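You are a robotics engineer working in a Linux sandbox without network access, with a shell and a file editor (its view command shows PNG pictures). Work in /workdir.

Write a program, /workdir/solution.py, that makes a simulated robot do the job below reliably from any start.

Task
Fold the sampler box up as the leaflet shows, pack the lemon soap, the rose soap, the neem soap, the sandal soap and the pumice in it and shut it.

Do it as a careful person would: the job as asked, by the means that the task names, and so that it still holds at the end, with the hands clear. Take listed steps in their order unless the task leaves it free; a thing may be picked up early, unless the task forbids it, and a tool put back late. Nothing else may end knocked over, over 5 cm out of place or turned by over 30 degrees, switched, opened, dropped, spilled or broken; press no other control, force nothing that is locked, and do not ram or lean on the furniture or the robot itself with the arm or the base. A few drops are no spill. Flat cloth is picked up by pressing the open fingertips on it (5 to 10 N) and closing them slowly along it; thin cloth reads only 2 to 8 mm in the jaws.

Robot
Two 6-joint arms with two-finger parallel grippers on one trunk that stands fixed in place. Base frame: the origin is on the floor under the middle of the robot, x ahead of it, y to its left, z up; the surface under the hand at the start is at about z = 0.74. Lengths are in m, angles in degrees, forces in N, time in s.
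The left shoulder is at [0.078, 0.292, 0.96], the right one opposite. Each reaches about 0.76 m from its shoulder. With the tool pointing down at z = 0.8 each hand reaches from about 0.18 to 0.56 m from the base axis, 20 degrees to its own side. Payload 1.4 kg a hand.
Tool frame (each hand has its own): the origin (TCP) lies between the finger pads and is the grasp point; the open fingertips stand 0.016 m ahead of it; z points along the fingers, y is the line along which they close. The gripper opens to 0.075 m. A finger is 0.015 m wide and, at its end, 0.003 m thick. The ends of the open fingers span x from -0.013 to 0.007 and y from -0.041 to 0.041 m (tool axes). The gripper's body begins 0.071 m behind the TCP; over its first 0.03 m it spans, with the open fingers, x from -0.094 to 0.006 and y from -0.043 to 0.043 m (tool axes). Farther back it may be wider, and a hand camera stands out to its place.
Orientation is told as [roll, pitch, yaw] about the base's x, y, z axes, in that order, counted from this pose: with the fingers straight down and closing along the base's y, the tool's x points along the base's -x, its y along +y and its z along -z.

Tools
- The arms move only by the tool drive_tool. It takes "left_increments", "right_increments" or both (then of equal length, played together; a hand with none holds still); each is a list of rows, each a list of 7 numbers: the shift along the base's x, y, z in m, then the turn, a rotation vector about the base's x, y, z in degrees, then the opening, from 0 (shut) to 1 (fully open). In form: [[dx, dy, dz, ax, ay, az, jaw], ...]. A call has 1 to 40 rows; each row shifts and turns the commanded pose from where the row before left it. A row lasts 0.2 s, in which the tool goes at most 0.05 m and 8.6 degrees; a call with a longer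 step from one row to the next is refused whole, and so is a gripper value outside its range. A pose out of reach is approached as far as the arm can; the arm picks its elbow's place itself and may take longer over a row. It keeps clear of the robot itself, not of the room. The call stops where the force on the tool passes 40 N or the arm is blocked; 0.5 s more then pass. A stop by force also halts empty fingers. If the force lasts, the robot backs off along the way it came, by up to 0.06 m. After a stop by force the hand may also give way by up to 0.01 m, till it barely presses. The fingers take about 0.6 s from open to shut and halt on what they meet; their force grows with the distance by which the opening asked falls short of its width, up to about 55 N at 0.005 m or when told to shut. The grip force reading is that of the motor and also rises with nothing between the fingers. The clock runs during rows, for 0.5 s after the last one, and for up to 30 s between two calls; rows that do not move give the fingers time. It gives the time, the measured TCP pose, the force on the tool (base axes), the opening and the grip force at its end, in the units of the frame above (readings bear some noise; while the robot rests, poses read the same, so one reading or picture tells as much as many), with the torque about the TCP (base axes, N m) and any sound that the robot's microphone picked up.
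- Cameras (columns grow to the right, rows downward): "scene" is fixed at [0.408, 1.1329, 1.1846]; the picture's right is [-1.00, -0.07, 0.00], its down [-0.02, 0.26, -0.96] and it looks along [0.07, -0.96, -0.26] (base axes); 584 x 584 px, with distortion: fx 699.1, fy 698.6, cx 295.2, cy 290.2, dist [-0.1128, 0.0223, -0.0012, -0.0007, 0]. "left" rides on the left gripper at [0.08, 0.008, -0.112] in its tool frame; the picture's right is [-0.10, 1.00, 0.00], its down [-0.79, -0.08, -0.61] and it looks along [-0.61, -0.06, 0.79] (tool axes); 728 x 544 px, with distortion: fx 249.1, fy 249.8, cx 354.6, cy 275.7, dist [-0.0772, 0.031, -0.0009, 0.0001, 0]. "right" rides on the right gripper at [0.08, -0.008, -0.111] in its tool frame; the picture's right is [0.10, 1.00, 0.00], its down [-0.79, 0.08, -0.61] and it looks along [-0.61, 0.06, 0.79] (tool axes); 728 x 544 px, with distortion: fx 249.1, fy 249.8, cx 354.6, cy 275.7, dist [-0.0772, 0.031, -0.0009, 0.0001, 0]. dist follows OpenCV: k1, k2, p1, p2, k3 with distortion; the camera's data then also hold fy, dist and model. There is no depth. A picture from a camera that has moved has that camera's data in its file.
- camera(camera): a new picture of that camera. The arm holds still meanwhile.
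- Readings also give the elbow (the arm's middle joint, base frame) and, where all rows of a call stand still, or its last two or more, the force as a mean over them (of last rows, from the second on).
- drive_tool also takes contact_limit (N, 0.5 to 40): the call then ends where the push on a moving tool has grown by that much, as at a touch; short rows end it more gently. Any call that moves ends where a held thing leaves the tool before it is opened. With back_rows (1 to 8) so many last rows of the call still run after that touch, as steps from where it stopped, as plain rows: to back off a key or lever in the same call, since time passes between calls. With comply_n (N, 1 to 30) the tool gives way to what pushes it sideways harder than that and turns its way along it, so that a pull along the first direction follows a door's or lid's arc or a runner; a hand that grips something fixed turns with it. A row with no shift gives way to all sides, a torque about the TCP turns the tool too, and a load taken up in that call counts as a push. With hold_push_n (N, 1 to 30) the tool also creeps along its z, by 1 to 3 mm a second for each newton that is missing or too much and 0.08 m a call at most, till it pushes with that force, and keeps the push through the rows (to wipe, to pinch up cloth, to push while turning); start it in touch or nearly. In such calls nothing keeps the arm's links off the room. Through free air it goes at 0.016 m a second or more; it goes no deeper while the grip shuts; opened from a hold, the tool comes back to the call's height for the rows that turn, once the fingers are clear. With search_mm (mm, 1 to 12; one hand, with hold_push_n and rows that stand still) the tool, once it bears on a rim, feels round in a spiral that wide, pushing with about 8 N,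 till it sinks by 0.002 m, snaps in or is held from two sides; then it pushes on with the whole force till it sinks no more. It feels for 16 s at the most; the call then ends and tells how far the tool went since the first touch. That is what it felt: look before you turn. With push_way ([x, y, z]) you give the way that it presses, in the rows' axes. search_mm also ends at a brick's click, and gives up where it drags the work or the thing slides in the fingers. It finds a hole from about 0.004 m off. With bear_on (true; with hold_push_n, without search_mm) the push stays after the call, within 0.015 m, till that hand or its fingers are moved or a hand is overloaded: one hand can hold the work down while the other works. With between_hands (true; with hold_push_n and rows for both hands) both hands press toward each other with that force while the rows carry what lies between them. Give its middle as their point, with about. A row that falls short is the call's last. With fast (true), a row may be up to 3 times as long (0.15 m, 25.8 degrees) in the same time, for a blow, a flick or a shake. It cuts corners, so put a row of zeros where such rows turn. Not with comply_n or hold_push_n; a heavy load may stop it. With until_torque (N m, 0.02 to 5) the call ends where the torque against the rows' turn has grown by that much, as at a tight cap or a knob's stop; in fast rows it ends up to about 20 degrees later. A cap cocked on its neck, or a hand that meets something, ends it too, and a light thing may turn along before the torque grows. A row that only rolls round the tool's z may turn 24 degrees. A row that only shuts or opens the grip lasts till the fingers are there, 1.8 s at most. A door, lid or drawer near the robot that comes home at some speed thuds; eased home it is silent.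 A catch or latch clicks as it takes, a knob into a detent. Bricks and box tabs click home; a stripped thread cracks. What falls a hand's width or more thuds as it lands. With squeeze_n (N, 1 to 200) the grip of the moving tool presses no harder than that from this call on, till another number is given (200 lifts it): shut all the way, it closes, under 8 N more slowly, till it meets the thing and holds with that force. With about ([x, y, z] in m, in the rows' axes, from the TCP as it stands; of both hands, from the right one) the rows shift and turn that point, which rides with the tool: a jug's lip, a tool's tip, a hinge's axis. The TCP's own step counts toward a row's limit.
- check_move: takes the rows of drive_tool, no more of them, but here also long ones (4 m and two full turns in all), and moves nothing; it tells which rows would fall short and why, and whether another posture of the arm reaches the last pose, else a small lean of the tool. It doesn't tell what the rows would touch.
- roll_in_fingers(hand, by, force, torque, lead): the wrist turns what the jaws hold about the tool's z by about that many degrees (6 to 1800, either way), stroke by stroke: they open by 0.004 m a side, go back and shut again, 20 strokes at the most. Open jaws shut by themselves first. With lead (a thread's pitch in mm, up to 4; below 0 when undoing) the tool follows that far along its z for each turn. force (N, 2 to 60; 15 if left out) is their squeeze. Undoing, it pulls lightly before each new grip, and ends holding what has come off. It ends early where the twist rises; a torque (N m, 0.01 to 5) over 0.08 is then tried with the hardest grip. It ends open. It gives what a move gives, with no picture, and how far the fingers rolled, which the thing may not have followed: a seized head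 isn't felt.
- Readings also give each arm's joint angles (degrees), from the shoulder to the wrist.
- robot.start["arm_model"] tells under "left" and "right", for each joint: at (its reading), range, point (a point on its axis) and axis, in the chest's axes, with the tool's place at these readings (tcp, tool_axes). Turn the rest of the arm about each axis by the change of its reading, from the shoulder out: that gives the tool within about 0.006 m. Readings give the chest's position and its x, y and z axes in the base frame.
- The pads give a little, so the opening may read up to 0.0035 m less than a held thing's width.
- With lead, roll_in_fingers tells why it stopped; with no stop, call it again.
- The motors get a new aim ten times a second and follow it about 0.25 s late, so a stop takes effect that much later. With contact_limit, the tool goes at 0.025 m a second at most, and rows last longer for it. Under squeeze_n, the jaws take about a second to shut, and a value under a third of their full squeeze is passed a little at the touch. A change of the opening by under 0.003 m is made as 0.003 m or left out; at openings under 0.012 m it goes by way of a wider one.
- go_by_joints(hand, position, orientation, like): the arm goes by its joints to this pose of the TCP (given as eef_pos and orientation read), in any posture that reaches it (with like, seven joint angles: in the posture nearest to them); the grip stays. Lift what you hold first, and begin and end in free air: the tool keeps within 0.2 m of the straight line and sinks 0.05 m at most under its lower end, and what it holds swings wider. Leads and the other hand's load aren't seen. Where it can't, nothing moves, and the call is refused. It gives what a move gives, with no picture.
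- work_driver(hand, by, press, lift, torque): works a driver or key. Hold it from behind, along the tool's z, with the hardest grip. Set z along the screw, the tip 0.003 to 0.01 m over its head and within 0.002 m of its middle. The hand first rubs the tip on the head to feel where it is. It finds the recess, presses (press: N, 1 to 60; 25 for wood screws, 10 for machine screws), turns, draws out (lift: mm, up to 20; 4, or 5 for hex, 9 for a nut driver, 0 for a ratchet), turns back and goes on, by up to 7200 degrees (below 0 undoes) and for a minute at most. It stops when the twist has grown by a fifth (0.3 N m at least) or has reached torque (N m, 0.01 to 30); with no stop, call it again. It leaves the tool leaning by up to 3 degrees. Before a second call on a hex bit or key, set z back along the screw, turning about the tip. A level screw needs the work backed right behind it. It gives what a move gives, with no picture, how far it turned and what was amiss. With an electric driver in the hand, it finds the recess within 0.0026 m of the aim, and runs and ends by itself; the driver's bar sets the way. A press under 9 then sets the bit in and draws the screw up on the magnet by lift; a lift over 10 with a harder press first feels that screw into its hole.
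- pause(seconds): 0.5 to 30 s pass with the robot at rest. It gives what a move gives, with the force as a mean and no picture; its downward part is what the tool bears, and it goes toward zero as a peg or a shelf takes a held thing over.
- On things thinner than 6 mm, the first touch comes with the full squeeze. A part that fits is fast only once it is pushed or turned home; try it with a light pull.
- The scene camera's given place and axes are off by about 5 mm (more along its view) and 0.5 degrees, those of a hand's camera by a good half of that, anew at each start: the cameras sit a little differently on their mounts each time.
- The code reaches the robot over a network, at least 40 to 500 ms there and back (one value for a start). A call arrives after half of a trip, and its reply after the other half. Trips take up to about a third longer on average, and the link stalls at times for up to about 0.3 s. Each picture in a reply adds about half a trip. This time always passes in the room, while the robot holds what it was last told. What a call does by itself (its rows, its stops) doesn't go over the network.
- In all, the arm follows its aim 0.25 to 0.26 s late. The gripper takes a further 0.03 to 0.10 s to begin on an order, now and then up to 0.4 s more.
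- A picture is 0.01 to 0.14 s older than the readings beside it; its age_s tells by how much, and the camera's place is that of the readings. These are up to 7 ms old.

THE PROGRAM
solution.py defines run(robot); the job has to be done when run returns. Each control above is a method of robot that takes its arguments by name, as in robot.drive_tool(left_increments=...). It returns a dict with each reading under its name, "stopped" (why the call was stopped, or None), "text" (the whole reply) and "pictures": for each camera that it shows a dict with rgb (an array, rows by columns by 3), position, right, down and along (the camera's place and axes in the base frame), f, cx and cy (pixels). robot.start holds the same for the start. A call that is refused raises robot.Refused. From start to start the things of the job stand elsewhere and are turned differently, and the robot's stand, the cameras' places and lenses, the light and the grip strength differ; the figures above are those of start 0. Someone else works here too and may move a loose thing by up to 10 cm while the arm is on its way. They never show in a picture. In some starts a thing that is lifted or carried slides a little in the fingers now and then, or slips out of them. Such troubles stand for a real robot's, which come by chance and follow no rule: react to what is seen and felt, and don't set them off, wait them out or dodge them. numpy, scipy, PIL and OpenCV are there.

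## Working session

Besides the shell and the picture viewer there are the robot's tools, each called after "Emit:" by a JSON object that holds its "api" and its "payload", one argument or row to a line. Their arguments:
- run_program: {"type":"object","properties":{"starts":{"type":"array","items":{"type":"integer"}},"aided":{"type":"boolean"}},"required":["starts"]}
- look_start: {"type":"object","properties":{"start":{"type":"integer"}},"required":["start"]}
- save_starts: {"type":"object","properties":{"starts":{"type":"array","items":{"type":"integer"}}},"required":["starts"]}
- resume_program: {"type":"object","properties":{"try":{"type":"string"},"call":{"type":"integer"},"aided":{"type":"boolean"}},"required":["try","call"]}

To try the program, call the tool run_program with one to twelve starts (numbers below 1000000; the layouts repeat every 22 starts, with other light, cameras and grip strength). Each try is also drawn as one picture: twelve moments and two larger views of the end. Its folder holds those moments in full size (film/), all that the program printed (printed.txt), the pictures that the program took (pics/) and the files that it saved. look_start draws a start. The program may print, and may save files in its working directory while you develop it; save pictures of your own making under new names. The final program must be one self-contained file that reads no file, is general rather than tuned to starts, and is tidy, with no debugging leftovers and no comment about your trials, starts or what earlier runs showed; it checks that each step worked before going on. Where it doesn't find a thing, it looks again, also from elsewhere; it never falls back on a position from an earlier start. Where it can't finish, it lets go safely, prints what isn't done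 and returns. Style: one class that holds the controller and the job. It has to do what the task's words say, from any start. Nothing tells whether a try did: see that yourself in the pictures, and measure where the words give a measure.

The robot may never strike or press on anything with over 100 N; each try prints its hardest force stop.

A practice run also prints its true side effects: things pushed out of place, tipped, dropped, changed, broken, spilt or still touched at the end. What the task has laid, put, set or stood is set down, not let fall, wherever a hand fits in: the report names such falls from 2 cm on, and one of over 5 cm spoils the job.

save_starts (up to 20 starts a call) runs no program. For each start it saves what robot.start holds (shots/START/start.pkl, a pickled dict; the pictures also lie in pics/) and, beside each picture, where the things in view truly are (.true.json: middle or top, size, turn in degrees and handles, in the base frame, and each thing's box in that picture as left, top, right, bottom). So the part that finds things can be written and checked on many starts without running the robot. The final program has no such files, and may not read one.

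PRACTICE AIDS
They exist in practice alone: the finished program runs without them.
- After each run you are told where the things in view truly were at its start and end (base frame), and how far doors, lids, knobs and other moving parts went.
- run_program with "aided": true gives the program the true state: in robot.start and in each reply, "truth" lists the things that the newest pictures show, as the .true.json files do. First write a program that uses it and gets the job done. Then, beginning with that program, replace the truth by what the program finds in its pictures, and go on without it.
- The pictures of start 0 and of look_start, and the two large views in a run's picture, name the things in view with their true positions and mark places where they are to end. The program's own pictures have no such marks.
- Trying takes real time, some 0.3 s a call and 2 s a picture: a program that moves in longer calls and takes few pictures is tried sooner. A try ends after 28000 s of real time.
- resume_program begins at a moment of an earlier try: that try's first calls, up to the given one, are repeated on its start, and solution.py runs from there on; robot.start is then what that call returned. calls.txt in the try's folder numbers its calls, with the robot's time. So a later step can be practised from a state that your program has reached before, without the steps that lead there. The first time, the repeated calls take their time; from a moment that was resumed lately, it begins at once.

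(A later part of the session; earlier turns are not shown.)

```bash
cd /workdir && cat prog/d_ctl.py
```

```text
# ---------------------------------------------------------------- the robot and the job

# Where a point of the tool is to go, in the box's axes, and the force with which it is to push there.
Way = namedtuple('Way', 'place axes jaw point push', defaults=(PAD, None))
# A pose of the tool in the terms of the robot's readings.
Goal = namedtuple('Goal', 'p R jaw')
# How a hand takes a soap: by its ends or by its sides, and how well it can.
Grip = namedtuple('Grip', 'ease s name by_ends yaw pitch')
# The soaps' places in the box, and whether the hand holds them by their ends there.
SLOTS = [(25, 43, False), (25, -43, False), (25, 0, False), (-27, 31, True), (-27, -31, True)]
BLANK = np.vstack(SLABS)
CAMERA_MODES = {0: slice(20, 26), 1: slice(26, 43), -1: slice(43, 60)}
LOCAL_ERROR = vec(2, 2, 1.5, 0.25, 0.25, 0.25)
PLAY = vec(0.5, 0.5, 0.4, 0.15, 0.15, 0.12)
FRONT_EDGE = vec(-65.5, 0, 1)


def likeness(a, b):
    """How alike the arm's local errors are at two sets of joint angles."""
    return np.exp(-0.5 * ((np.array(a)[:, None] - np.array(b)) ** 2).sum(2) / 25 ** 2)


def within_limits(s, goal, point):
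    """The goal, turned about a point of the tool as far as it takes to keep the wrist's joints off their limits."""
    for _ in range(8):
        q = inverse(s, goal.p, goal.R)[0]
        excess = q - np.clip(q, JOINT_LOW + 1.5, JOINT_HIGH - 1.5)
        if np.abs(excess[3:]).max() < 0.2:
            break
        R = forward(s, q - excess * (0, 0, 0, 0.35, 1, 1))[1]
        goal = Goal(goal.p + (goal.R - R) @ point, R, goal.jaw)
    return goal


def shifted(way, x=0, y=0, z=0):
    return way._replace(place=way.place + vec(x, y, z), push=None)


def backed(way, by):
    return shifted(way, *(-by * way.axes[:, 2]))


def on(frame, way):
    """A way point given in a frame of its own, in the box's axes."""
    origin, R = frame
    return way._replace(place=origin + R @ way.place, axes=R @ way.axes, push=None if way.push is None else R @ way.push)


def wing_grip(s, frame, fold=0, jaw=0, out=0, along=62, lean=50, upright_by=0, under=0):
    """The hand at a wing that is folded so far; out < -12 takes it over the crease, onto the lid itself."""
    R = Rx(s * fold)
    place = vec(along, s * 77, -under) + R @ (0, s * (12 + out), 0)
    return on(frame, Way(place, R @ Ry(90 - upright_by) @ sideways(s, lean), jaw))


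def flap_grip(s, frame, fold=0, jaw=0, out=0):
    R = Ry(90 - fold) @ sideways(s, 55)
    return on(frame, Way(119.2 * EX + Ry(-fold) @ (12, s * 48, 0) - out * R[:, 2], R, jaw))


class BoxFolder:
    """Keeps one joint estimate of the box's pose and folds and of the arms' and cameras' errors, and works by it."""

    def __init__(self, robot):
        self.robot, self.reading = robot, robot.start
        self.goal = {s: Goal(*self.read_pose(s), min(75, self.width(s))) for s in SIDES}
        self.state = np.r_[400, np.zeros(59)]
        self.spread = np.diag(np.r_[np.ones(6), np.full(14, 0.5), 5, 5, 5, 0.5, 0.5, 0.5, np.ones(34)] ** 2)
        self.visited = {s: SimpleNamespace(q=[], columns=[], whiten=None) for s in SIDES}
        self.mounts, self.recent = {s: [] for s in SIDES}, []
        self.origin, self.axes = vec(400, 0, 0), np.eye(3)
        self.soaps, self.packed, self.held, self.laid_aside = {}, {}, {}, []
        self.near_edge = self.left_edge = self.clutter = self.work_y = None
        self.far, self.clicks, self.locked = 1, 0, False

    # ------------------------------------------------------------ readings and estimates

    def call(self, tool, **arguments):
        reply = getattr(self.robot, tool)(**arguments)
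        if tool != 'camera':
            self.reading = reply
        self.clicks += reply['text'].partition('heard:')[2].count('click')
        return reply

    def read_pose(self, s):
        R = Rotation.from_euler('xyz', self.reading[HAND[s] + '_orientation'], degrees=True).as_matrix()
        return np.array(self.reading[HAND[s] + '_eef_pos']) * 1000 - TABLE, R @ DOWN

    def width(self, s):
        return self.reading[HAND[s] + '_gripper_width'] * 1000

    def error_map(self, s, q):
        """The matrix that gives a tool's pose error from the state, and the share of it that no picture has told."""
        M = np.zeros((6, len(self.state)))
        M[:, CAMERA_MODES[s]] = error_modes(s, q)
        visited = self.visited[s]
        if not visited.q:
            return M, 1.0
        weights = visited.whiten @ likeness(visited.q, [q])[:, 0]
        M[:, visited.columns] = np.kron(weights, np.diag(LOCAL_ERROR))
        return M, max(0, 1 - weights @ weights)

    def visit(self, s, q):
        """Adds the local error at a new posture to the state."""
        if self.error_map(s, q)[1] > 0.08:
            visited = self.visited[s]
            visited.q.append(q)
            visited.columns += range(len(self.state), len(self.state) + 6)
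            visited.whiten = np.linalg.inv(np.linalg.cholesky(likeness(visited.q, visited.q)))
            self.state, self.spread = np.r_[self.state, np.zeros(6)], block_diag(self.spread, np.eye(6))

    def true_pose(self, s, p, R):
        error = self.error_map(s, inverse(s, p, R)[0])[0] @ self.state
        return p + error[:3], turn(error[3:]) @ R

    def tip(self, s, point=PAD):
        """Where a point of the tool is, in the box's axes."""
        p, R = self.true_pose(s, *self.read_pose(s))
        return self.axes.T @ (p + R @ point - self.origin)

    def arm(self, s, q=None, jaw=None):
        q = inverse(s, *self.read_pose(s))[0] if q is None else q
        return arm_solids(s, q, *self.true_pose(s, *forward(s, q)), self.width(s) if jaw is None else jaw)

    def angle(self, *fold):
        return self.state[5 + FOLDS.index(fold if len(fold) > 1 else fold[0])]

    def sure(self, fold):
        return fold == 'base' or self.spread[(5 + FOLDS.index(fold),) * 2] < 16.1

    def folded(self, fold, least):
        return self.sure(fold) and self.angle(fold) > least

    def reset(self, i, value, sigma):
        self.state[i], self.spread[i], self.spread[:, i] = value, 0, 0
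        self.spread[i, i], self.recent = sigma ** 2, []

    def expect(self, fold, angle, sigma):
        self.reset(5 + FOLDS.index(fold), angle, sigma)

    def doubt(self, shift=3, heading=2, lean=0.4):
        """The box has been touched: it lies on the table, about where it was."""
        for i, sigma in ((0, shift), (1, shift), (5, heading)):
            self.spread[i, i] += sigma ** 2
        for i, sigma in ((2, lean), (3, lean), (4, lean)):
            self.reset(i, 0, sigma)

    def reframe(self):
        """Lays the box's axes where the tray stands, or would stand if it weren't tipped over its front edge."""
        self.axes = Rz(self.state[5])
        self.origin = (self.state[:3] + self.axes @ (Ry(self.state[4]) @ FRONT_EDGE - FRONT_EDGE)) * (1, 1, 0)

    # ------------------------------------------------------------ looking

    def picture(self, s):
        """A new picture of a hand's camera, or of the scene camera (s = 0), with what is known of its error."""
        name = HAND.get(s, 'scene')
        view = make_view(self.call('camera', camera=name)['pictures'][name])
        view.pivot, view.noise = view.eye, 0.3 * PLAY
        view.errors = np.eye(len(self.state))[CAMERA_MODES[0]]
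        if s:
            view.pivot, R = self.read_pose(s)
            if self.width(s) > 70 and len(self.mounts[s]) < 9:
                offset = find_fingertips(view, view.pivot, R, self.width(s))
                self.mounts[s] += [offset] if offset is not None and np.abs(offset).max() < 12 else []
            if self.mounts[s]:
                view.eye = view.eye - R @ np.median(self.mounts[s], 0)
            q = inverse(s, view.pivot, R)[0]
            self.visit(s, q)
            view.errors, untold = self.error_map(s, q)
            view.noise = np.sqrt(PLAY ** 2 + untold * LOCAL_ERROR ** 2)
        aimed = self.aimed(view)
        screen_off(aimed, [BEAM], 8)
        for hand in SIDES:
            solids = self.arm(hand)
            margin = 1 if hand == s else 6 if len(self.visited[hand].q) > 2 else 20
            screen_off(aimed, solids[:-5] if hand == s else solids, margin)
        return view

    def aimed(self, view):
        return moved(view, view.errors @ self.state[:view.errors.shape[1]], view.pivot)

    def fit(self, view):
        """The estimate as it would be after a picture, and how well the picture's edges match each panel."""
        G = np.vstack([np.eye(20, len(self.state)), view.errors])
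        prior, spread = G @ self.state, G @ self.spread @ G.T + np.diag(np.r_[np.full(20, 0.02), view.noise] ** 2)
        found, information, hits, shown = track(view, view.pivot, prior, spread, [self.aimed(v) for v in self.recent])
        stiffness = np.linalg.inv(spread)
        gain = self.spread @ G.T @ stiffness
        spread = self.spread - gain @ (spread - np.linalg.inv(information)) @ gain.T
        return SimpleNamespace(state=self.state + gain @ (found - prior), spread=(spread + spread.T) / 2, hits=hits,
                               shown=shown, surprise=(found - prior) @ stiffness @ (found - prior))

    def learn(self, view):
        """Takes in what a picture tells of the box. False where the box isn't where it was expected."""
        view.fit = fit = self.fit(view)
        amiss = np.flatnonzero(fit.hits[1:] < 0.4 * fit.shown[1:] - 2.5) + 1
        worst = amiss[np.argsort((fit.hits - fit.shown)[amiss])].tolist()
        for suspects in (worst[:1], worst[1:2], worst)[:len(worst) * (fit.hits.sum() > 30)]:
            spread = self.spread
            self.spread = spread.copy()
            for k in np.flatnonzero(CARRIED[:, suspects].any(1)):
                self.spread[5 + k, 5 + k] += (45 if k in suspects else 3) ** 2
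            again, self.spread = self.fit(view), spread
            if again.hits.sum() > fit.hits.sum() + 8:
                view.fit = fit = again
                break
        if fit.hits.sum() < max(20, 0.7 * fit.shown.sum()) or fit.surprise > 90:
            return False
        self.state, self.spread, self.recent = fit.state, fit.spread, self.recent[-2:] + [view]
        return True

    def recover(self, view, headings):
        """Looks for the box all over a picture, as after someone has moved it."""
        before = self.state.copy(), self.spread.copy()
        found, score = search_box(self.aimed(view), self.state, headings)
        if score > 0.2:
            for i, sigma in enumerate((10, 12, 0.5, 0.5, 0.5, 4)):
                self.reset(i, found[i], sigma)
            if self.learn(view) and view.fit.hits.sum() > 40:
                return True
        self.state, self.spread = before
        return False

    def look(self, s):
        """Updates the estimate from a new picture, and gives that picture if the box was found in it."""
        view = self.picture(s)
        if self.learn(view) or self.recover(view, self.state[5] + np.arange(-42, 43, 6)):
            self.reframe()
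            return view
        return None

    # ------------------------------------------------------------ moving

    def aim(self, s, way):
        """The goal that takes a hand to a way point."""
        if isinstance(way, Goal):
            return within_limits(s, way, PAD)
        wanted = self.axes @ way.axes
        place = self.origin + self.axes @ np.array(way.place, float) - wanted @ way.point
        p, R = place, wanted
        for _ in range(3):
            error = self.error_map(s, inverse(s, p, R)[0])[0] @ self.state
            p, R = place - error[:3], turn(-error[3:]) @ wanted
        return self.pushing(s, within_limits(s, Goal(p, R, way.jaw), way.point), way.push, way.point)

    def pushing(self, s, goal, force, point=PAD):
        """The goal beyond this one at which the soft joints exert a force (in the box's axes) there."""
        q, margin = inverse(s, goal.p, goal.R)
        if force is None or margin < -10:
            return goal
        give = jacobian(s, q, point)[0] @ (self.axes @ np.array(force, float)) / JOINT_STIFFNESS
        return Goal(*forward(s, q + np.degrees(give)), goal.jaw)

    def move(self, paths, step=30, swing=7, **options):
        """Takes the hands along their paths together, in rows of at most step mm and swing degrees."""
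        paths = {s: [self.aim(s, way) for way in ways] for s, ways in paths.items()}
        rows, at = {s: [] for s in paths}, {s: self.goal[s] for s in paths}
        for i in range(max(map(len, paths.values()))):
            to = {s: path[min(i, len(path) - 1)] for s, path in paths.items()}
            legs = {s: np.r_[to[s].p - at[s].p, turn_of(to[s].R @ at[s].R.T)] for s in paths}
            count = max(math.ceil(max(np.linalg.norm(leg[:3]) / step, np.linalg.norm(leg[3:]) / swing, 0.5))
                        for leg in legs.values())
            for s, leg in legs.items():
                jaws = np.clip(np.linspace(at[s].jaw, to[s].jaw, count + 1)[1:] / 75, 0, 1)
                rows[s] += [np.r_[leg[:3] / 1000 / count, leg[3:] / count, jaw].tolist() for jaw in jaws]
            at = to
        for first in range(0, len(next(iter(rows.values()))), 40):
            reply = self.call('drive_tool', **{HAND[s] + '_increments': rows[s][first:first + 40] for s in rows},
                              **options)
            short = [s for s in SIDES if reply['stopped'] or f'{HAND[s]} hand out of reach' in reply['text']]
            if short:
                break
        self.goal.update(at)
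        for s in short:
            self.goal[s] = Goal(*self.read_pose(s), self.goal[s].jaw)
        if 'left the tool' in (reply['stopped'] or ''):
            self.soaps.pop(self.held.pop(next(iter(paths)), None), None)
        if reply['stopped']:
            raise RuntimeError(reply['stopped'])
        if any(np.linalg.norm(self.goal[s].p - at[s].p) > 10 for s in short if s in at):
            raise RuntimeError('a hand could not reach its place')

    def pause(self, seconds):
        self.call('pause', seconds=seconds)

    def rise(self, s, by, jaw=None):
        goal = self.goal[s]
        self.move({s: [Goal(goal.p + by * EZ, goal.R, goal.jaw if jaw is None else jaw)]})

    def things(self, but=None):
        """The box's panels and the soaps that lie on the table."""
        lying = self.soaps.keys() - self.packed.keys() - {but, *self.held.values()}
        return box_solids(self.state) + [soap_corners(self.soaps[name]) for name in lying]

    def room(self, s, q, jaw, obstacles):
        """How much nearer than wanted a hand at q comes to the box, the robot or what stands on the table."""
        solids = self.arm(s, q, jaw)
        as_read = arm_solids(s, q, *forward(s, q), jaw)
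        load = [cuboid((-32, 32), (-32, 32), (-12, 18)) + solids[0].mean(0) - 8 * EZ] if s in self.held else []
        return vec(clearance(solids + load, obstacles.box, 15), clearance(solids, obstacles.arm, 25),
                   clearance(as_read, obstacles.robot, 18), min(45, *(solid[:, 2].min() for solid in solids + load)))

    def plan(self, s, goal):
        """Joint angles along a path to the goal that keeps clear of everything."""
        other = inverse(-s, *self.read_pose(-s))[0]
        obstacles = SimpleNamespace(box=self.things(), arm=self.arm(-s) + [BEAM],
                                    robot=arm_solids(-s, other, *forward(-s, other), self.width(-s)) + [BEAM])
        jaw, ends = max(goal.jaw, self.width(s)), [self.goal[s], goal]
        start, end = [inverse(s, e.p, e.R)[0] for e in ends]
        wanted = np.minimum(self.room(s, start, jaw, obstacles), self.room(s, end, jaw, obstacles)) - 2
        lack = {}

        def leg(a, b):
            far = np.linalg.norm(forward(s, a)[0] - forward(s, b)[0])
            return np.linspace(a, b, 2 + int(max(np.abs(b - a).max() / 7, far / 40)))[1:]

        def lack_on(a, b):
            if (*a, *b) not in lack:
                lack[(*a, *b)] = max((wanted - self.room(s, q, jaw, obstacles)).max()
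                                     for q in np.linspace(a, b, 2 * len(leg(a, b)) + 1)[1:])
            return lack[(*a, *b)]

        vias = []
        for e in ends:
            ways = [45 * EZ, -50 * e.R[:, 2], 100 * EZ, vec(0, s * 90, 30), vec(0, s * 140, 90), vec(-40, s * 60, 90)]
            vias.append([q for q, margin in (inverse(s, e.p + way, e.R) for way in ways) if margin > 1])
        routes = [[]] + [[q] for q in vias[0] + vias[1]] + [[a, b] for a in vias[0] for b in vias[1]]
        routes = [list(zip([start] + route, route + [end])) for route in routes]
        routes.sort(key=lambda route: sum(len(leg(a, b)) for a, b in route))
        best = next((route for route in routes if all(lack_on(a, b) <= 0 for a, b in route)), None)
        best = best or min(routes, key=lambda route: max(lack_on(a, b) for a, b in route))
        return [q for a, b in best for q in leg(a, b)]

    def travel(self, s, way):
        """Takes a hand through free air to a way point, and lets it come to rest."""
        goal = self.aim(s, way)
        if inverse(s, goal.p, goal.R)[1] < -2:
            raise RuntimeError('a place is out of reach')
        self.move({s: [Goal(*forward(s, q), goal.jaw) for q in self.plan(s, goal)] + [goal]}, step=48, swing=8.4)
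        p, R = self.read_pose(s)
        if np.linalg.norm(p - goal.p) > 5 or np.linalg.norm(turn_of(R @ goal.R.T)) > 3:
            self.goal[s] = Goal(p, R, goal.jaw)
            self.move({s: [goal]})

    def park(self, s):
        """Takes a hand out of the way, to its own side."""
        place = vec(280, np.clip(self.origin[1] + s * 290, -380, 380), 150)
        if np.linalg.norm(self.goal[s].p - place) > 40:
            self.travel(s, Goal(place, upright(s * 25, 0, -s * 70), 75))

    def servo(self, paths, **options):
        """Moves as move does, then makes up for what the hands fell short under the load."""
        self.move(paths, **options)
        ends = {s: path[-1] for s, path in paths.items()}
        lags = {s: np.clip((way.place - self.tip(s, way.point)) * (1.1, 1, 0.8), -8, 8) for s, way in ends.items()}
        self.move({s: [way._replace(place=way.place + lags[s])] for s, way in ends.items()}, **options)

    def approach(self, s, way):
        """Takes a hand to a way point near its work, and makes sure from there of where the box is."""
        self.travel(s, way)
        origin, heading = self.origin, self.state[5]
        if not self.look(s):
            raise RuntimeError('the box is not to be seen')
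        if np.linalg.norm(self.origin - origin) > 25 or abs(self.state[5] - heading) > 8:
            raise RuntimeError('the box has been moved')

    def inspect(self, s):
        """Looks at the box, first with this hand, until all its folds are known."""
        for hand, u, lean in ((s, 0, 10), (-s, 0, 10), (s, -50, 25), (-s, -50, 25)):
            self.park(-hand)
            self.travel(hand, Way(vec(u, hand * 30, 110), sideways(hand, lean), 75))
            if self.look(hand) and all(self.sure(fold) for fold in FOLDS):
                return

    def repeat(self, done, step):
        for _ in range(3):
            if not done():
                step()
        if not done():
            raise RuntimeError('a fold does not stay')

    def wing_in(self, s):
        return self.folded(('wing', s), 88)
```

```bash
cd /workdir && cat prog/g_lid.py prog/h_job.py
```

```text
    # ------------------------------------------------------------ the lid

    def lid(self):
        """The lid's crease and axes, in the box's axes, as they are estimated."""
        k = FOLDS.index('lid')
        R, origin = [a[k] for a in panel_frames(self.state)]
        return self.axes.T @ (origin + R @ PANELS[k].crease - self.origin), self.axes.T @ R

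    def expect_lid(self, back, lid, sigma, tipped=0):
        """The tray and the lid have been put this way."""
        self.state[:3] = self.origin + self.axes @ (FRONT_EDGE - Ry(-tipped) @ FRONT_EDGE)
        self.doubt(4, 2, 1.5)
        self.state[2], self.state[4] = (FRONT_EDGE - Ry(-tipped) @ FRONT_EDGE)[2], -tipped
        self.expect('back', back, sigma)
        self.expect('lid', lid, sigma)

    def take_lid(self, s):
        """Tips the tray so that this hand can pinch the lid, and stands the lid upright."""
        back, lid = self.angle('back'), self.angle('lid')
        by_flap = self.angle('wing', s) > 15
        tipped = np.clip(90 - back - lid, 0, 45) if by_flap or back + lid < 45 else 0
        tipping = self.grip_side(-s, 'lid', 0, 17)
        self.move({-s: [tipping(a, (0, 0, -1)) for a in np.linspace(0, tipped, 5)]})
        self.expect_lid(back, lid, 3, tipped)

        def grip(frame, jaw=0, out=0, **more):
            if by_flap:
                return flap_grip(s, frame, self.angle('flap'), jaw, out)
            return wing_grip(s, frame, 0, jaw, out - 32, 52, 55, **more)

        self.approach(s, grip(self.lid(), 60, 85, upright_by=20, under=10))
        self.move({s: [grip(self.lid(), 60, upright_by=20, under=10)]})
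        back, lid, tipped = self.angle('back'), self.angle('lid'), -self.state[4]
        self.expect('back', 50, 20)
        self.expect('lid', 20, 10)
        if back < 20:
            self.move({s: [grip(lid_frame(back + 10, lid, tipped), 25, upright_by=10)]})
        self.pinch(s, grip(lid_frame(max(back, 20), lid, tipped)))
        self.move({s: [grip(lid_frame(b, lid, tipped)) for b in np.linspace(max(back, 20), 48, 4)]}, step=12)
        self.unpinch(-s)
        self.travel(-s, Way(vec(-20, -s * 200, 150), sideways(-s, 45, -10), 45))
        self.move({s: [grip(lid_frame(48 + 42 * t, lid, tipped * (1 - t))) for t in np.linspace(0, 1, 6)]})
        self.move({s: [grip(lid_frame(90, a)) for a in np.linspace(lid, 32, 4)]})
        self.pause(3)
        self.move({s: [grip(lid_frame(80, 32)), grip(lid_frame(62, 28))]}, step=15)
        self.expect_lid(59, 30, 3)

    def fold_wing(self, s):
        """Turns a wing in between the fingers, then presses it flat to the lid and lets it spring back to upright."""
        start = self.angle('wing', s)
        if start < 45:
            self.approach(s, wing_grip(s, self.lid(), start, 45, 60))
            frame = self.lid()
            self.expect(('wing', s), 60, 25)
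            self.move({s: [wing_grip(s, frame, start, 45)]})
            self.pinch(s, wing_grip(s, frame, start))
            self.move({s: [wing_grip(s, frame, a) for a in np.linspace(start, 105, 9)]})
            self.pause(3)
            self.move({s: [wing_grip(s, frame, 85), wing_grip(s, frame, 62)]}, swing=4)
            self.move({s: [wing_grip(s, frame, *row) for row in ((62, 30), (62, 30), (62, 30, 45), (30, 30, 70))]})
            self.expect_lid(self.angle('back'), self.angle('lid'), 3)

        def finger(v, n, jaw, force=(0, 0)):
            R = Ry(90) @ sideways(s, 60)
            return on(frame, Way(vec(62, s * v, n), R, jaw, vec(-5, np.sign(R[2, 1]) * jaw / 2, 16),
                                 vec(0, s * force[0], force[1])))

        def face(a, jaw=55, force=0, over=0):
            c, n = cs(a)
            return finger(77 + 28 * c + 1.5 * n, 28 * n + (over - 1.5) * c, jaw, (-force * n, force * c))

        frame = self.lid()
        self.approach(s, finger(135, 22, 55))
        frame = self.lid()
        self.expect(('wing', s), 101, 20)
        self.move({s: [finger(99, 22, 55)]})
        self.move({s: [face(62, 55, 2, 6), face(75, 55, 2, 8), face(90, 55, 2), face(105, 55, 3), face(120, 50, 3),
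                       finger(55, 22, 42, (-3, 0)), finger(46, 20, 36, (-2, 0))]}, step=6)
        self.move({s: [finger(46, 14, 22), finger(46, 4, 0)]}, step=4, squeeze_n=200)
        self.pause(4)
        self.move({s: [finger(48, 14, 19), finger(50, 20, 35), face(125, 45)]}, step=4)
        self.move({s: [face(a, 50) for a in (115, 105, 95, 85)]}, step=3)
        self.move({s: [finger(100, 28, 55), finger(140, 28, 55)]})
        self.expect_lid(self.angle('back'), self.angle('lid'), 3)
        self.look(s)

    def hand_over(self, s):
        """This hand takes the lid by its flap, and the other lets go."""
        self.approach(s, flap_grip(s, self.lid(), 0, 40, 65))
        frame = self.lid()
        self.move({s: [flap_grip(s, frame, 0, 40)]})
        self.pinch(s, flap_grip(s, frame))
        self.move({-s: [wing_grip(-s, frame, 0, jaw, out, 52, 55) for jaw, out in ((30, -32), (30, -32), (30, 55))]})
        self.expect_lid(self.angle('back'), self.angle('lid'), 3)

    def fold_flap(self, s):
        """Turns the flap in between the fingers while the other hand backs the lid, and lets the lid lean back."""
        def frame(t):
            return lid_frame(back + (38 - back) * t, lid + (22 - lid) * t)

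        def backing(t, force=0, up=34, v=55, off=1.5):
            R = Ry(90) @ sideways(-s, 57)
            return on(frame(t), Way(vec(up, -s * v, -off), R, 55, vec(-5, -np.sign(R[2, 1]) * 27.5, 16), force * EZ))

        back, lid, start = self.angle('back'), self.angle('lid'), self.angle('flap')
        self.travel(-s, backing(0, 0, 45, 135, 8))
        self.move({-s: [backing(0, 0, 40, 110, 8), backing(0, off=8)]})
        self.expect('flap', 57, 20)
        steps = np.linspace(0, 1, 9)[1:]
        self.move({s: [flap_grip(s, frame(t), start + (104 - start) * t) for t in steps],
                   -s: [backing(t, 1.2) for t in steps]})
        self.pause(3)
        self.move({s: [flap_grip(s, frame(1), 85), flap_grip(s, frame(1), 64)], -s: [backing(1)]}, swing=4)
        self.move({s: [flap_grip(s, frame(1), 64, 30, out) for out in (0, 0, 60)]})
        self.move({-s: [backing(1, off=8), backing(1, 0, 55, 135, 8)]})
        self.expect_lid(38, 20, 6)

    def fold_lid(self):
        """Stands the back wall up, then folds the wings and the flap in; one hand holds the lid all the while."""
        near, far = -self.far, self.far
        if self.wing_in(near):
            self.take_lid(near)
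        else:
            self.take_lid(far)
            self.repeat(lambda: self.wing_in(near), lambda: self.fold_wing(near))
            self.hand_over(near)
        self.repeat(lambda: self.wing_in(far), lambda: self.fold_wing(far))
        self.fold_flap(near)
        self.inspect(far)

    def shut_lid(self):
        """One hand brings the lid over by its flap and steers that inside; the other holds the lid, then the box."""
        s, tips = self.far, finger_points(0, length=0)

        def pushing(R, place, normal, force, off):
            lead = foremost(tips @ R.T, normal) * (1, 0, 1)
            return Way(place - (1.5 + off) * normal - lead, R, 0, TIP, force * normal)

        def on_flap(back, lid, flap, force=0, off=0):
            crease, L = lid_frame(back, lid)
            F = L @ Ry(-flap)
            return pushing(sideways(s, 45, -12), crease + L @ (119.2, s * 12, 0) + 28 * F[:, 0], F[:, 2], force, off)

        def on_lid(lid, force=0, off=0):
            crease, L = lid_frame(89, lid)
            return pushing(sideways(-s, 58, -3), crease + L @ (42, -s * 55, 0), L[:, 2], force, off)

        def fork(lid, flap, inward=0, down=0, up=0, front=None):
            crease, L = lid_frame(89, lid)
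            rear = crease + L @ (78, 0, -1.5)
            front = crease + L @ (119.2 * EX + Ry(-flap) @ (27, 0, -1.5)) if front is None else vec(front, 0, 55)
            span = rear - front
            R = sideways(s, 45, -math.degrees(math.atan2(span[2], span[0])))
            return Way((front + rear) / 2 + (0, s * 25, up), R, min(75, np.linalg.norm(span)), vec(4, 0, 16),
                       (inward, 0, -down))

        def stop(u, z=38, force=0):
            return Way(vec(u, s * 15, z), sideways(-s, 42, 18), 0, TIP, (-force, 0, 0))

        self.park(-s)
        back, lid, flap = self.angle('back'), self.angle('lid'), self.angle('flap')
        self.approach(s, shifted(on_flap(back, lid, flap, off=12), 0, s * 100, 20))
        back, lid, flap = self.angle('back'), self.angle('lid'), self.angle('flap')
        self.move({s: [on_flap(back, lid, flap, off=10)]})
        self.move({s: [on_flap(back + (89 - back) * t, lid + (47 - lid) * t, flap + 9 * min(1, 3 * t),
                               1.1 * min(1, 3 * t)) for t in np.linspace(0, 1, 9)]}, step=12)
        self.expect_lid(90, 45, 3)
        self.approach(-s, shifted(on_lid(46, off=12), 20, -s * 100, 20))
        self.move({-s: [on_lid(46, off=12), on_lid(47, 0.5)]}, step=20)
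        self.servo({-s: [on_lid(54, 2.3), on_lid(61, 2.4)]}, step=8)
        self.move({s: [on_flap(89, 47, 65, off=10), fork(63, 56, up=30)]})
        self.expect_lid(90, 59, 3)
        self.look(s)
        self.move({s: [fork(63, 56, up=8)]})
        self.move({s: [fork(63, 56, -0.5, 1)]}, step=4)
        self.move({-s: [on_lid(61, off=12), stop(100, 85), stop(88)]})
        self.move({-s: [stop(72, force=0.5)]}, step=6)
        self.expect('lid', 88, 18)
        self.expect('back', 88, 10)
        self.expect('flap', 85, 15)
        self.servo({s: [fork(63, 68, 0.2, 1), fork(64, 80, 1, 1), fork(64, 92, 2, 1), fork(65, 105, 3.2, 1)],
                    -s: [stop(71, force=force) for force in (0.8, 1.4, 2.3, 3.3)]}, step=4)
        self.move({s: [fork(69, 105, 3.2, 1.5), fork(73, 103, 3.2, 1.5), fork(78, 0, 3.2, 3, front=-54)],
                   -s: [stop(71, force=3.3)]}, step=3)
        self.move({s: [fork(80, 0, 1.5, 3.5, front=-58), fork(82, 0, 0, 3.5, front=-63)],
                   -s: [stop(71, force=1.5)]}, step=1.5)
        self.move({s: [fork(86, 0, 0, 3, front=-69), fork(90, 0, 0, 4, front=-73)]}, step=3)
        self.pause(4)
        self.move({-s: [stop(74), stop(90)]}, step=5)
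        self.move({s: [fork(90, 0, front=-74), fork(90, 0, up=15, front=-74)]}, step=3)
        self.rise(s, 70)
        self.rise(-s, 90)
        self.doubt(5, 3)
        self.inspect(s)

    def press_lid(self):
        """Presses the lid's front edge down with two fingertips."""
        s, way = -self.far, Way(vec(-35, 0, 49), upright(), 60)
        self.park(-s)
        self.approach(s, shifted(way, z=90))
        self.expect('lid', 92, 6)
        self.move({s: [shifted(way, z=30), shifted(way, z=10), way._replace(push=-3 * EZ)]}, step=6)
        self.pause(3)
        self.move({s: [shifted(way, z=12)]}, step=3)
        self.rise(s, 80)
        self.inspect(s)

    # ------------------------------------------------------------ the job

    def let_go(self):
        """Sets down what the hands hold, opens them and draws them back."""
        for s in SIDES:
            goal = Goal(*self.read_pose(s), 0)
            with suppress(RuntimeError, self.robot.Refused):
                if self.held.get(s) and self.width(s) > 12:
                    self.move({s: [goal._replace(p=goal.p + (8 - self.tip(s)[2]) * EZ)]}, contact_limit=8)
            self.soaps.pop(self.held.pop(s, None), None)
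            with suppress(RuntimeError, self.robot.Refused):
                if self.tip(s)[2] < 200 and np.abs(self.tip(s)[:2]).max() < 200 or self.tip(s)[2] < 60:
                    self.unpinch(s, max(self.width(s) + 12, 25 * (self.width(s) > 1.2)))
        self.doubt(6, 3, 1)

    def achieve(self, what, done, act, tries=4):
        """Acts until a step is seen to be done."""
        for _ in range(tries):
            if done():
                return
            try:
                act()
            except (RuntimeError, self.robot.Refused) as trouble:
                print(f'Trouble while trying to {what}: {trouble}')
                self.let_go()
                with suppress(RuntimeError, self.robot.Refused):
                    self.inspect(-self.far)
        if not done():
            raise RuntimeError(f'could not {what}')

    def steps(self):
        """The job: for each step what it is, how to tell that it is done, and how to do it."""
        yield 'find the box', lambda: self.work_y is not None, self.survey
        yield 'make room', lambda: len(self.soaps) == len(SOAPS) and not self.in_the_way(self.work_y), self.clear_way, 12
        for s in SIDES:
            yield f'fold the {HAND[s]} side up', lambda: self.folded(('side', s), 83), lambda: self.raise_side(s)
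        for end in SIDES:
            for s in SIDES:
                yield f'fold a {HAND[s]} ear in', lambda: self.folded(('ear', s, end), 78), lambda: self.fold_ear(s, end)
        yield 'crease the front wall', lambda: self.folded('front', 11), self.crease_front
        yield 'lock the front wall', lambda: self.locked, self.lock_front
        yield 'fold the lid', lambda: all(map(self.wing_in, SIDES)) and self.folded('flap', 40), self.fold_lid
        yield 'pack the soaps and the pumice', lambda: len(self.packed) == len(SOAPS), self.pack_next, 20
        yield 'shut the lid', lambda: self.folded('lid', 78), self.shut_lid
        yield 'press the lid home', lambda: self.folded('lid', 88), self.press_lid

    def work(self):
        try:
            for step in self.steps():
                self.achieve(*step)
        except RuntimeError as trouble:
            print(f'Not done: I {trouble}, nor what comes after that.')
        for s in SIDES:
            with suppress(RuntimeError, self.robot.Refused):
                self.park(s)


def run(robot):
    BoxFolder(robot).work()
```

```bash
cd /workdir && cat prog/e_table.py
```

```text
    # ------------------------------------------------------------ the table

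    def find_box(self):
        """Finds the box with the scene camera, else with a hand's camera."""
        if not any(self.recover(self.picture(s), np.arange(-180, 180, 6)) for s in (0, *SIDES)):
            raise RuntimeError('the box is not to be seen')
        self.reframe()

    def survey(self):
        """Looks at the blank from several postures of each hand, which tells the arms' errors, and maps the table."""
        self.find_box()
        views = [self.look(s) for s in (*SIDES, 0)]
        middle = np.clip(self.origin, (340, -90, 0), (370, 90, 0))
        for s in sorted(SIDES, key=lambda s: s * self.read_pose(s)[0][1]):
            self.park(-s)
            for place, R in (((-20, s * 170, 210), upright(0, 5)), ((20, s * 110, 170), upright(0, -25)),
                             ((-10, s * 40, 80), upright(0, 5)), ((-20, s * 30, 130), upright(s * 5, -5, -s * 70)),
                             ((0, s * 40, 80), sideways(s, 38))):
                self.travel(s, Goal(middle + place, R, 75))
                views.append(self.look(s))
        self.map_table([self.aimed(view) for view in views + [self.look(0)] if view])

    def map_table(self, views):
        """Finds the soaps, the table's near and left edges, and how far each spot is from other things."""
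        for name in SOAPS:
            found = [soap for soap in (find_soap(view, name) for view in views) if soap]
            votes = [sum(b.match - 0.6 for b in found if np.linalg.norm(a.place - b.place) < 25) for a in found]
            agreed = [soap for soap, vote in zip(found, votes) if vote > 0.8 * max(votes)]
            if agreed:
                self.soaps[name] = max(agreed, key=lambda soap: soap.whole + soap.match - 0.1 * soap.blur)
        places = np.array([self.origin] + [soap.place for soap in self.soaps.values()])
        near, left = places[:, 0].min(), places[:, 1].max()
        self.near_edge = near - table_reach(views, vec(near, self.origin[1], 0), -EX)
        self.left_edge = left + table_reach(views, vec(self.near_edge + 240, left, 0), EY)
        bare = np.any([bare_table(view) for view in views], 0) | (distance_to(footprint(self.things())) < 19)
        self.clutter = distance_to(~bare & (self.on_table() > 20))
        self.work_y = min(np.arange(-95, 96, 10.0), key=self.trouble_at)
        self.far = 1 if self.work_y < 0 else -1

    def on_table(self):
        """How far each spot of the map lies inside the table's edges."""
        return np.minimum(GRID[..., 0] - self.near_edge, self.left_edge - GRID[..., 1])

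    def stage_x(self, stage, y):
        """How far out the box stands for a stage: clear of the robot, on the table, short of what stands behind it."""
        wanted, least, overhang = {'walls': (358, 350, 107), 'front': (398, 378, 102), 'lid': (378, 368, 76)}[stage]
        while wanted > least and lookup(self.clutter, vec(wanted, y, 0) + BLANK[BLANK[:, 0] > 200]).min() < 10:
            wanted -= 2
        return max(wanted, min(self.near_edge + overhang, 385 if stage == 'walls' else 440))

    def slid(self, x, y, shifted_by, turned_by):
        """The box's origin and axes at these shares of its shift and its turn to a place, lid away from the robot."""
        start, R = self.origin + 52 * self.axes[:, 0], Rz(wrap(self.state[5]) * (1 - turned_by))
        return start + shifted_by * (vec(x + 52, y, 0) - start) - 52 * R[:, 0], R

    def off_work_area(self, y):
        """How far each spot of the map is from where the blank and the fingers will pass."""
        first, last = self.stage_x('walls', y), self.stage_x('front', y)
        solids = [origin + BLANK @ R.T for origin, R in (self.slid(first, y, t, t) for t in np.linspace(0, 1, 25))]
        solids += [vec(last, y, 0) + BLANK, cuboid((first - 140, last + 120), (y - 150, y + 150), (0,))]
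        return distance_to(footprint(solids))

    def in_the_way(self, y):
        area = self.off_work_area(y)
        return [name for name, soap in self.soaps.items()
                if lookup(area, soap_corners(soap)).min() < (10, 3, 3, 0)[min(3, self.laid_aside.count(name))]]

    def trouble_at(self, y):
        """How awkward it would be to fold the box at this y."""
        x, far_out = self.stage_x('walls', y), self.stage_x('front', y)
        flank = np.array([vec(x + u, y + s * 150, 0) for u in range(-110, 240, 10) for s in SIDES])
        cramped = max(0, y + 150 - self.left_edge) + max(0, 15 - lookup(self.clutter, flank).min())
        stretched = max(0, abs(y) - 70 + 1.5 * (x - 358)) + 0.3 * max(0, 35 - abs(y))
        trouble, area = 10 * cramped + 4 * max(0, 398 - far_out) + stretched, self.off_work_area(y)
        for name in self.in_the_way(y):
            spot, cost = self.free_spot(name, 1 if self.soaps[name].place[1] > y else -1, area)
            area = np.minimum(area, np.linalg.norm(GRID - spot, axis=2) - 25)
            trouble += 20 + 0.15 * cost
        return trouble

    def drag_blank(self):
        """Slides the flat blank toward its place under a fingertip of each hand, and turns it by up to 55 degrees."""
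        def carried(way):
            return [on((self.axes.T @ (origin - self.origin), self.axes.T @ R), way)._replace(axes=way.axes)
                    for origin, R in poses]

        place, heading = (self.stage_x('walls', self.work_y), self.work_y), wrap(self.state[5])
        share = min(1, 55 / max(abs(heading), 1))
        stroke = share * math.hypot(np.linalg.norm(self.slid(*place, 1, 0)[0] - self.origin), 3 * heading)
        # The blank trails the soft wrists, so they go too far and come back.
        poses = [self.slid(*place, t * (1 + 18 / stroke), t * (1 + 48 / stroke)) for t in np.linspace(0, share, 9)]
        poses.append(self.slid(*place, share, share))
        across, obstacles, paths = poses[4][1].T @ EY, self.things()[len(PANELS):], {}
        for s in SIDES:
            postures = [self.axes.T @ upright(s * lean, -pitch) for lean in (20, 30, 40) for pitch in (0, 15, 28)]
            options = [carried(Way(s * 100 * across + 3 * EZ, R, 0, lowest_tip(R))) for R in postures]
            paths[s] = max(options, key=lambda path: min(5, *(self.ease(s, way, obstacles) for way in path[::8])))
        self.park(-1)
        for s in SIDES:
            self.approach(s, shifted(paths[s][0], z=70))
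        self.move({s: [shifted(path[0], z=9)] for s, path in paths.items()})
        self.move({s: [path[0]._replace(push=-9 * EZ)] for s, path in paths.items()}, step=3)
        self.move({s: [way._replace(push=-9 * EZ) for way in path[1:]] for s, path in paths.items()}, step=12)
        self.move({s: [path[-1], shifted(path[-1], z=70)] for s, path in paths.items()})
        self.state[:2], self.state[5] = poses[-1][0][:2], heading * (1 - share)
        self.doubt(10, 5)
        self.reframe()

    def place_blank(self):
        """Brings the blank to where its side walls are folded."""
        for _ in range(8):
            s = max(SIDES, key=lambda s: self.angle('side', s))
            off = np.r_[self.origin[:2] - (self.stage_x('walls', self.work_y), self.work_y), wrap(self.state[5])]
            if (np.abs(off) < ((10, 15, 5) if self.folded(('side', s), 55) else (15, 22, 9))).all():
                return
            if self.folded(('side', s), 55):
                self.grip_side(s, 'walls', 0, 5)
                self.unpinch(s)
            else:
                self.drag_blank()
            if not (self.look(s) or self.look(0)):
                self.find_box()
        raise RuntimeError('the box does not slide to its place')

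    # ------------------------------------------------------------ the soaps

    def seek(self, name):
        """Looks for a soap with the scene camera, then with each hand from above."""
        for s, x, y in ((0, 0, 0), (1, 340, 190), (-1, 340, -230), (1, 400, 60), (-1, 400, -100), (0, 0, 0)):
            if s:
                self.park(-s)
                self.travel(s, Goal(vec(x, y, 220), upright(0, 5 if x < 380 else -25), 75))
            if self.spot(s, name):
                return
        raise RuntimeError(f'the {name} is not to be seen')

    def spot(self, s, name):
        """Notes where a new picture shows a soap, and whether that is in the box."""
        view = self.picture(s)
        if self.learn(view):
            self.reframe()
        soap = find_soap(self.aimed(view), name)
        if soap:
            self.soaps[name] = soap
            u, v, _ = self.axes.T @ (soap.place - self.origin)
            self.packed.pop(name, None)
            if self.angle('inner') > 80 and abs(u) < 48 and abs(v) < 66:
                free = set(SLOTS) - set(self.packed.values())
                self.packed[name] = min(free, key=lambda slot: math.dist(slot[:2], (u, v)))
        return soap

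    def at_soap(self, grip, place, yaw, slack=16):
        """The hand round a soap that lies at a place of the table."""
        size = self.soaps[grip.name].size
        place = vec(*place[:2], place[2] + size[2] / 2 - 7)
        return Way(self.axes.T @ (place - self.origin), self.axes.T @ Rz(yaw) @ upright(0, -grip.pitch),
                   size[0 if grip.by_ends else 1] + slack, vec(-4, 0, 9))

    def ease(self, s, way, obstacles):
        """How easily a hand gets to a way point, by its reach and by what it has to keep clear of. Below 0: not."""
        q, margin = inverse(s, *self.aim(s, way)[:2])
        if margin < 4:
            return margin - 24
        solids = self.arm(s, q, way.jaw)
        points = np.vstack(solids)
        aside = lookup(self.clutter, points[points[:, 2] < 48]).min(initial=12)
        return min(margin - 4, clearance(solids, obstacles, 12) - 2, clearance(solids, [BEAM], 30) - 20,
                   np.vstack(solids[10:])[:, 2].min() - 22, 0.7 * aside + 1)

    def grips(self, name):
        """The ways to take a soap where it lies."""
        soap, obstacles = self.soaps[name], self.things(but=name)
        grips = [Grip(0, s, name, bool(k % 2), soap.yaw + 90 * k, pitch)
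                 for s in SIDES for k in range(4) for pitch in (5, 14, 22, 32, 40)]
        return [grip._replace(ease=min(self.ease(grip.s, shifted(self.at_soap(grip, soap.place, grip.yaw), z=z), obstacles)
                                       for z in (0, 40))) for grip in grips]

    def pick(self, grip):
        """Looks at the soap from close by, takes it and lifts it a little."""
        s, name, soap = grip.s, grip.name, self.soaps[grip.name]
        self.park(-s)
        self.travel(s, backed(self.at_soap(grip, soap.place, grip.yaw), 60)._replace(jaw=75))
        seen = self.spot(s, name)
        if not seen:
            del self.soaps[name]
        if not seen or np.linalg.norm(seen.place - soap.place) > 20 or abs(wrap(seen.yaw - soap.yaw, 180)) > 20:
            raise RuntimeError(f'the {name} has been moved')
        way = self.at_soap(grip, seen.place, grip.yaw + wrap(seen.yaw - soap.yaw, 180))
        self.move({s: [backed(way, 26), backed(way, 22)]})
        self.move({s: [way]}, step=10)
        self.move({s: [way._replace(jaw=0)]}, squeeze_n=18)
        if abs(self.width(s) - (way.jaw - 17.5)) > 5:
            raise RuntimeError(f'the fingers missed the {name}')
        self.held[s] = name
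        self.rise(s, 32)

    def check_hold(self, s):
        if self.width(s) < 12:
            name = self.held.pop(s)
            del self.soaps[name]
            raise RuntimeError(f'the {name} has slipped out')

    def put(self, grip, way, height):
        """Carries the soap to a way point, sets it down and looks whether it lies there."""
        s, shut = grip.s, way._replace(jaw=0)
        self.check_hold(s)
        self.travel(s, shifted(shut, z=height))
        self.check_hold(s)
        self.move({s: [shifted(shut, z=10)]}, step=20)
        self.move({s: [shifted(shut, z=-1)]}, step=5)
        del self.held[s]
        self.move({s: [way, way, shifted(way, z=25), shifted(way, z=70), shifted(way, z=75)._replace(jaw=75)]}, squeeze_n=200)
        if not self.spot(s, grip.name):
            del self.soaps[grip.name]

    def free_spot(self, name, s, area):
        """The nearest spot for a soap that a hand reaches well, clear of an area and of all else; and its cost."""
        others = distance_to(footprint(self.things(but=name)))
        room = np.min([self.clutter - 45, 3 * (self.on_table() - 36), others - 50, area - 38, GRID[..., 0] - 255], 0)
        reach = np.linalg.norm(GRID[..., :2] - (60, s * 300), axis=2)
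        cost = np.linalg.norm(GRID - self.soaps[name].place, axis=2) + 4 * np.maximum(0, reach - 420)
        cost += 40 * np.maximum(0, -room) - 2 * np.minimum(room, 12) + 4 * np.maximum(0, 220 - reach)
        return GRID[np.unravel_index(cost.argmin(), cost.shape)], cost.min()

    def shift_soap(self, name, area):
        """Lays a soap out of an area, where it is easy to take."""
        soap = self.soaps[name]
        grip = max(self.grips(name), key=lambda grip: grip.ease - 0.05 * grip.pitch + 0.01 * grip.s * soap.place[1])
        if grip.ease < -1:
            return self.pull_in(name)
        spot, obstacles = self.free_spot(name, grip.s, area)[0] + (0, 0, soap.place[2]), self.things(but=name)
        yaw = max((0, -30 * grip.s, -90 * grip.s, 30 * grip.s),
                  key=lambda yaw: min(5, self.ease(grip.s, self.at_soap(grip, spot, yaw), obstacles)))
        self.pick(grip)
        self.put(grip, self.at_soap(grip, spot, yaw), 32)

    def pull_in(self, name):
        """Draws a soap nearer under a fingertip."""
        def way(s, pitch, roll, pulled=0, up=0, push=None):
            out = unit((self.soaps[name].place - vec(60, s * 300, 0)) * (1, 1, 0))
            R = Rz(math.degrees(math.atan2(out[1], out[0]))) @ upright(0, -pitch, roll)
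            place = self.soaps[name].place * (1, 1, 2) - (5 + pulled) * out + up * EZ
            push = push and self.axes.T @ (-push[0] * out - push[1] * EZ)
            return Way(self.axes.T @ (place - self.origin), self.axes.T @ R, 0, lowest_tip(R), push)

        obstacles = self.things(but=name)
        postures = [(s, pitch, roll) for pitch in (20, 30, 40, 48, 55) for s in SIDES for roll in (0, 60, -60, 90, -90)]
        posture = max(postures, key=lambda posture: min(4, self.ease(posture[0], way(*posture), obstacles)))
        s = posture[0]
        self.park(-s)
        self.travel(s, way(*posture, 60, 50)._replace(jaw=75))
        if not self.spot(s, name):
            del self.soaps[name]
            return
        self.move({s: [way(*posture, 30, 30), way(*posture, 0, 14)]})
        self.move({s: [way(*posture, push=(0, 7)), way(*posture, 10, push=(3, 7)), way(*posture, 85, push=(3, 7)),
                       way(*posture, 85)]}, step=10)
        self.move({s: [way(*posture, 125, 55)._replace(jaw=75)]})
        if not self.spot(s, name):
            del self.soaps[name]

    def find_soaps(self):
        for name in SOAPS:
            if name not in self.soaps:
                self.seek(name)

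    def clear_way(self):
        """Lays aside the soaps that lie where the box is to be folded."""
        self.find_soaps()
        for name in self.in_the_way(self.work_y)[:1]:
            self.shift_soap(name, self.off_work_area(self.work_y))
            self.laid_aside.append(name)

    def pack_next(self):
        """Packs the soap that is easiest to pack, or else lays one where it will be easy."""
        def in_slot(grip, slot):
            place = self.origin + self.axes @ vec(*slot[:2], 3 + self.soaps[grip.name].place[2])
            return self.at_soap(grip, place, self.state[5], 4)

        self.find_soaps()
        loose = [name for name in SOAPS if name not in self.packed]
        grips = [grip for name in loose for grip in self.grips(name) if grip.ease > 0]
        free, box = [slot for slot in SLOTS if slot not in self.packed.values()], box_solids(self.state)
        choices = [(min(grip.ease, 3 + 2 * self.ease(grip.s, in_slot(grip, slot), box)), grip, slot)
                   for grip in grips for slot in free if slot[2] == grip.by_ends]
        ease, grip, slot = max(choices, default=(-1, None, None))
        if ease > 0:
            self.pick(grip)
            self.put(grip, in_slot(grip, slot), 62)
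        elif loose:
            self.shift_soap(max(grips).name if grips else loose[0], distance_to(footprint(box)) - 25)
```

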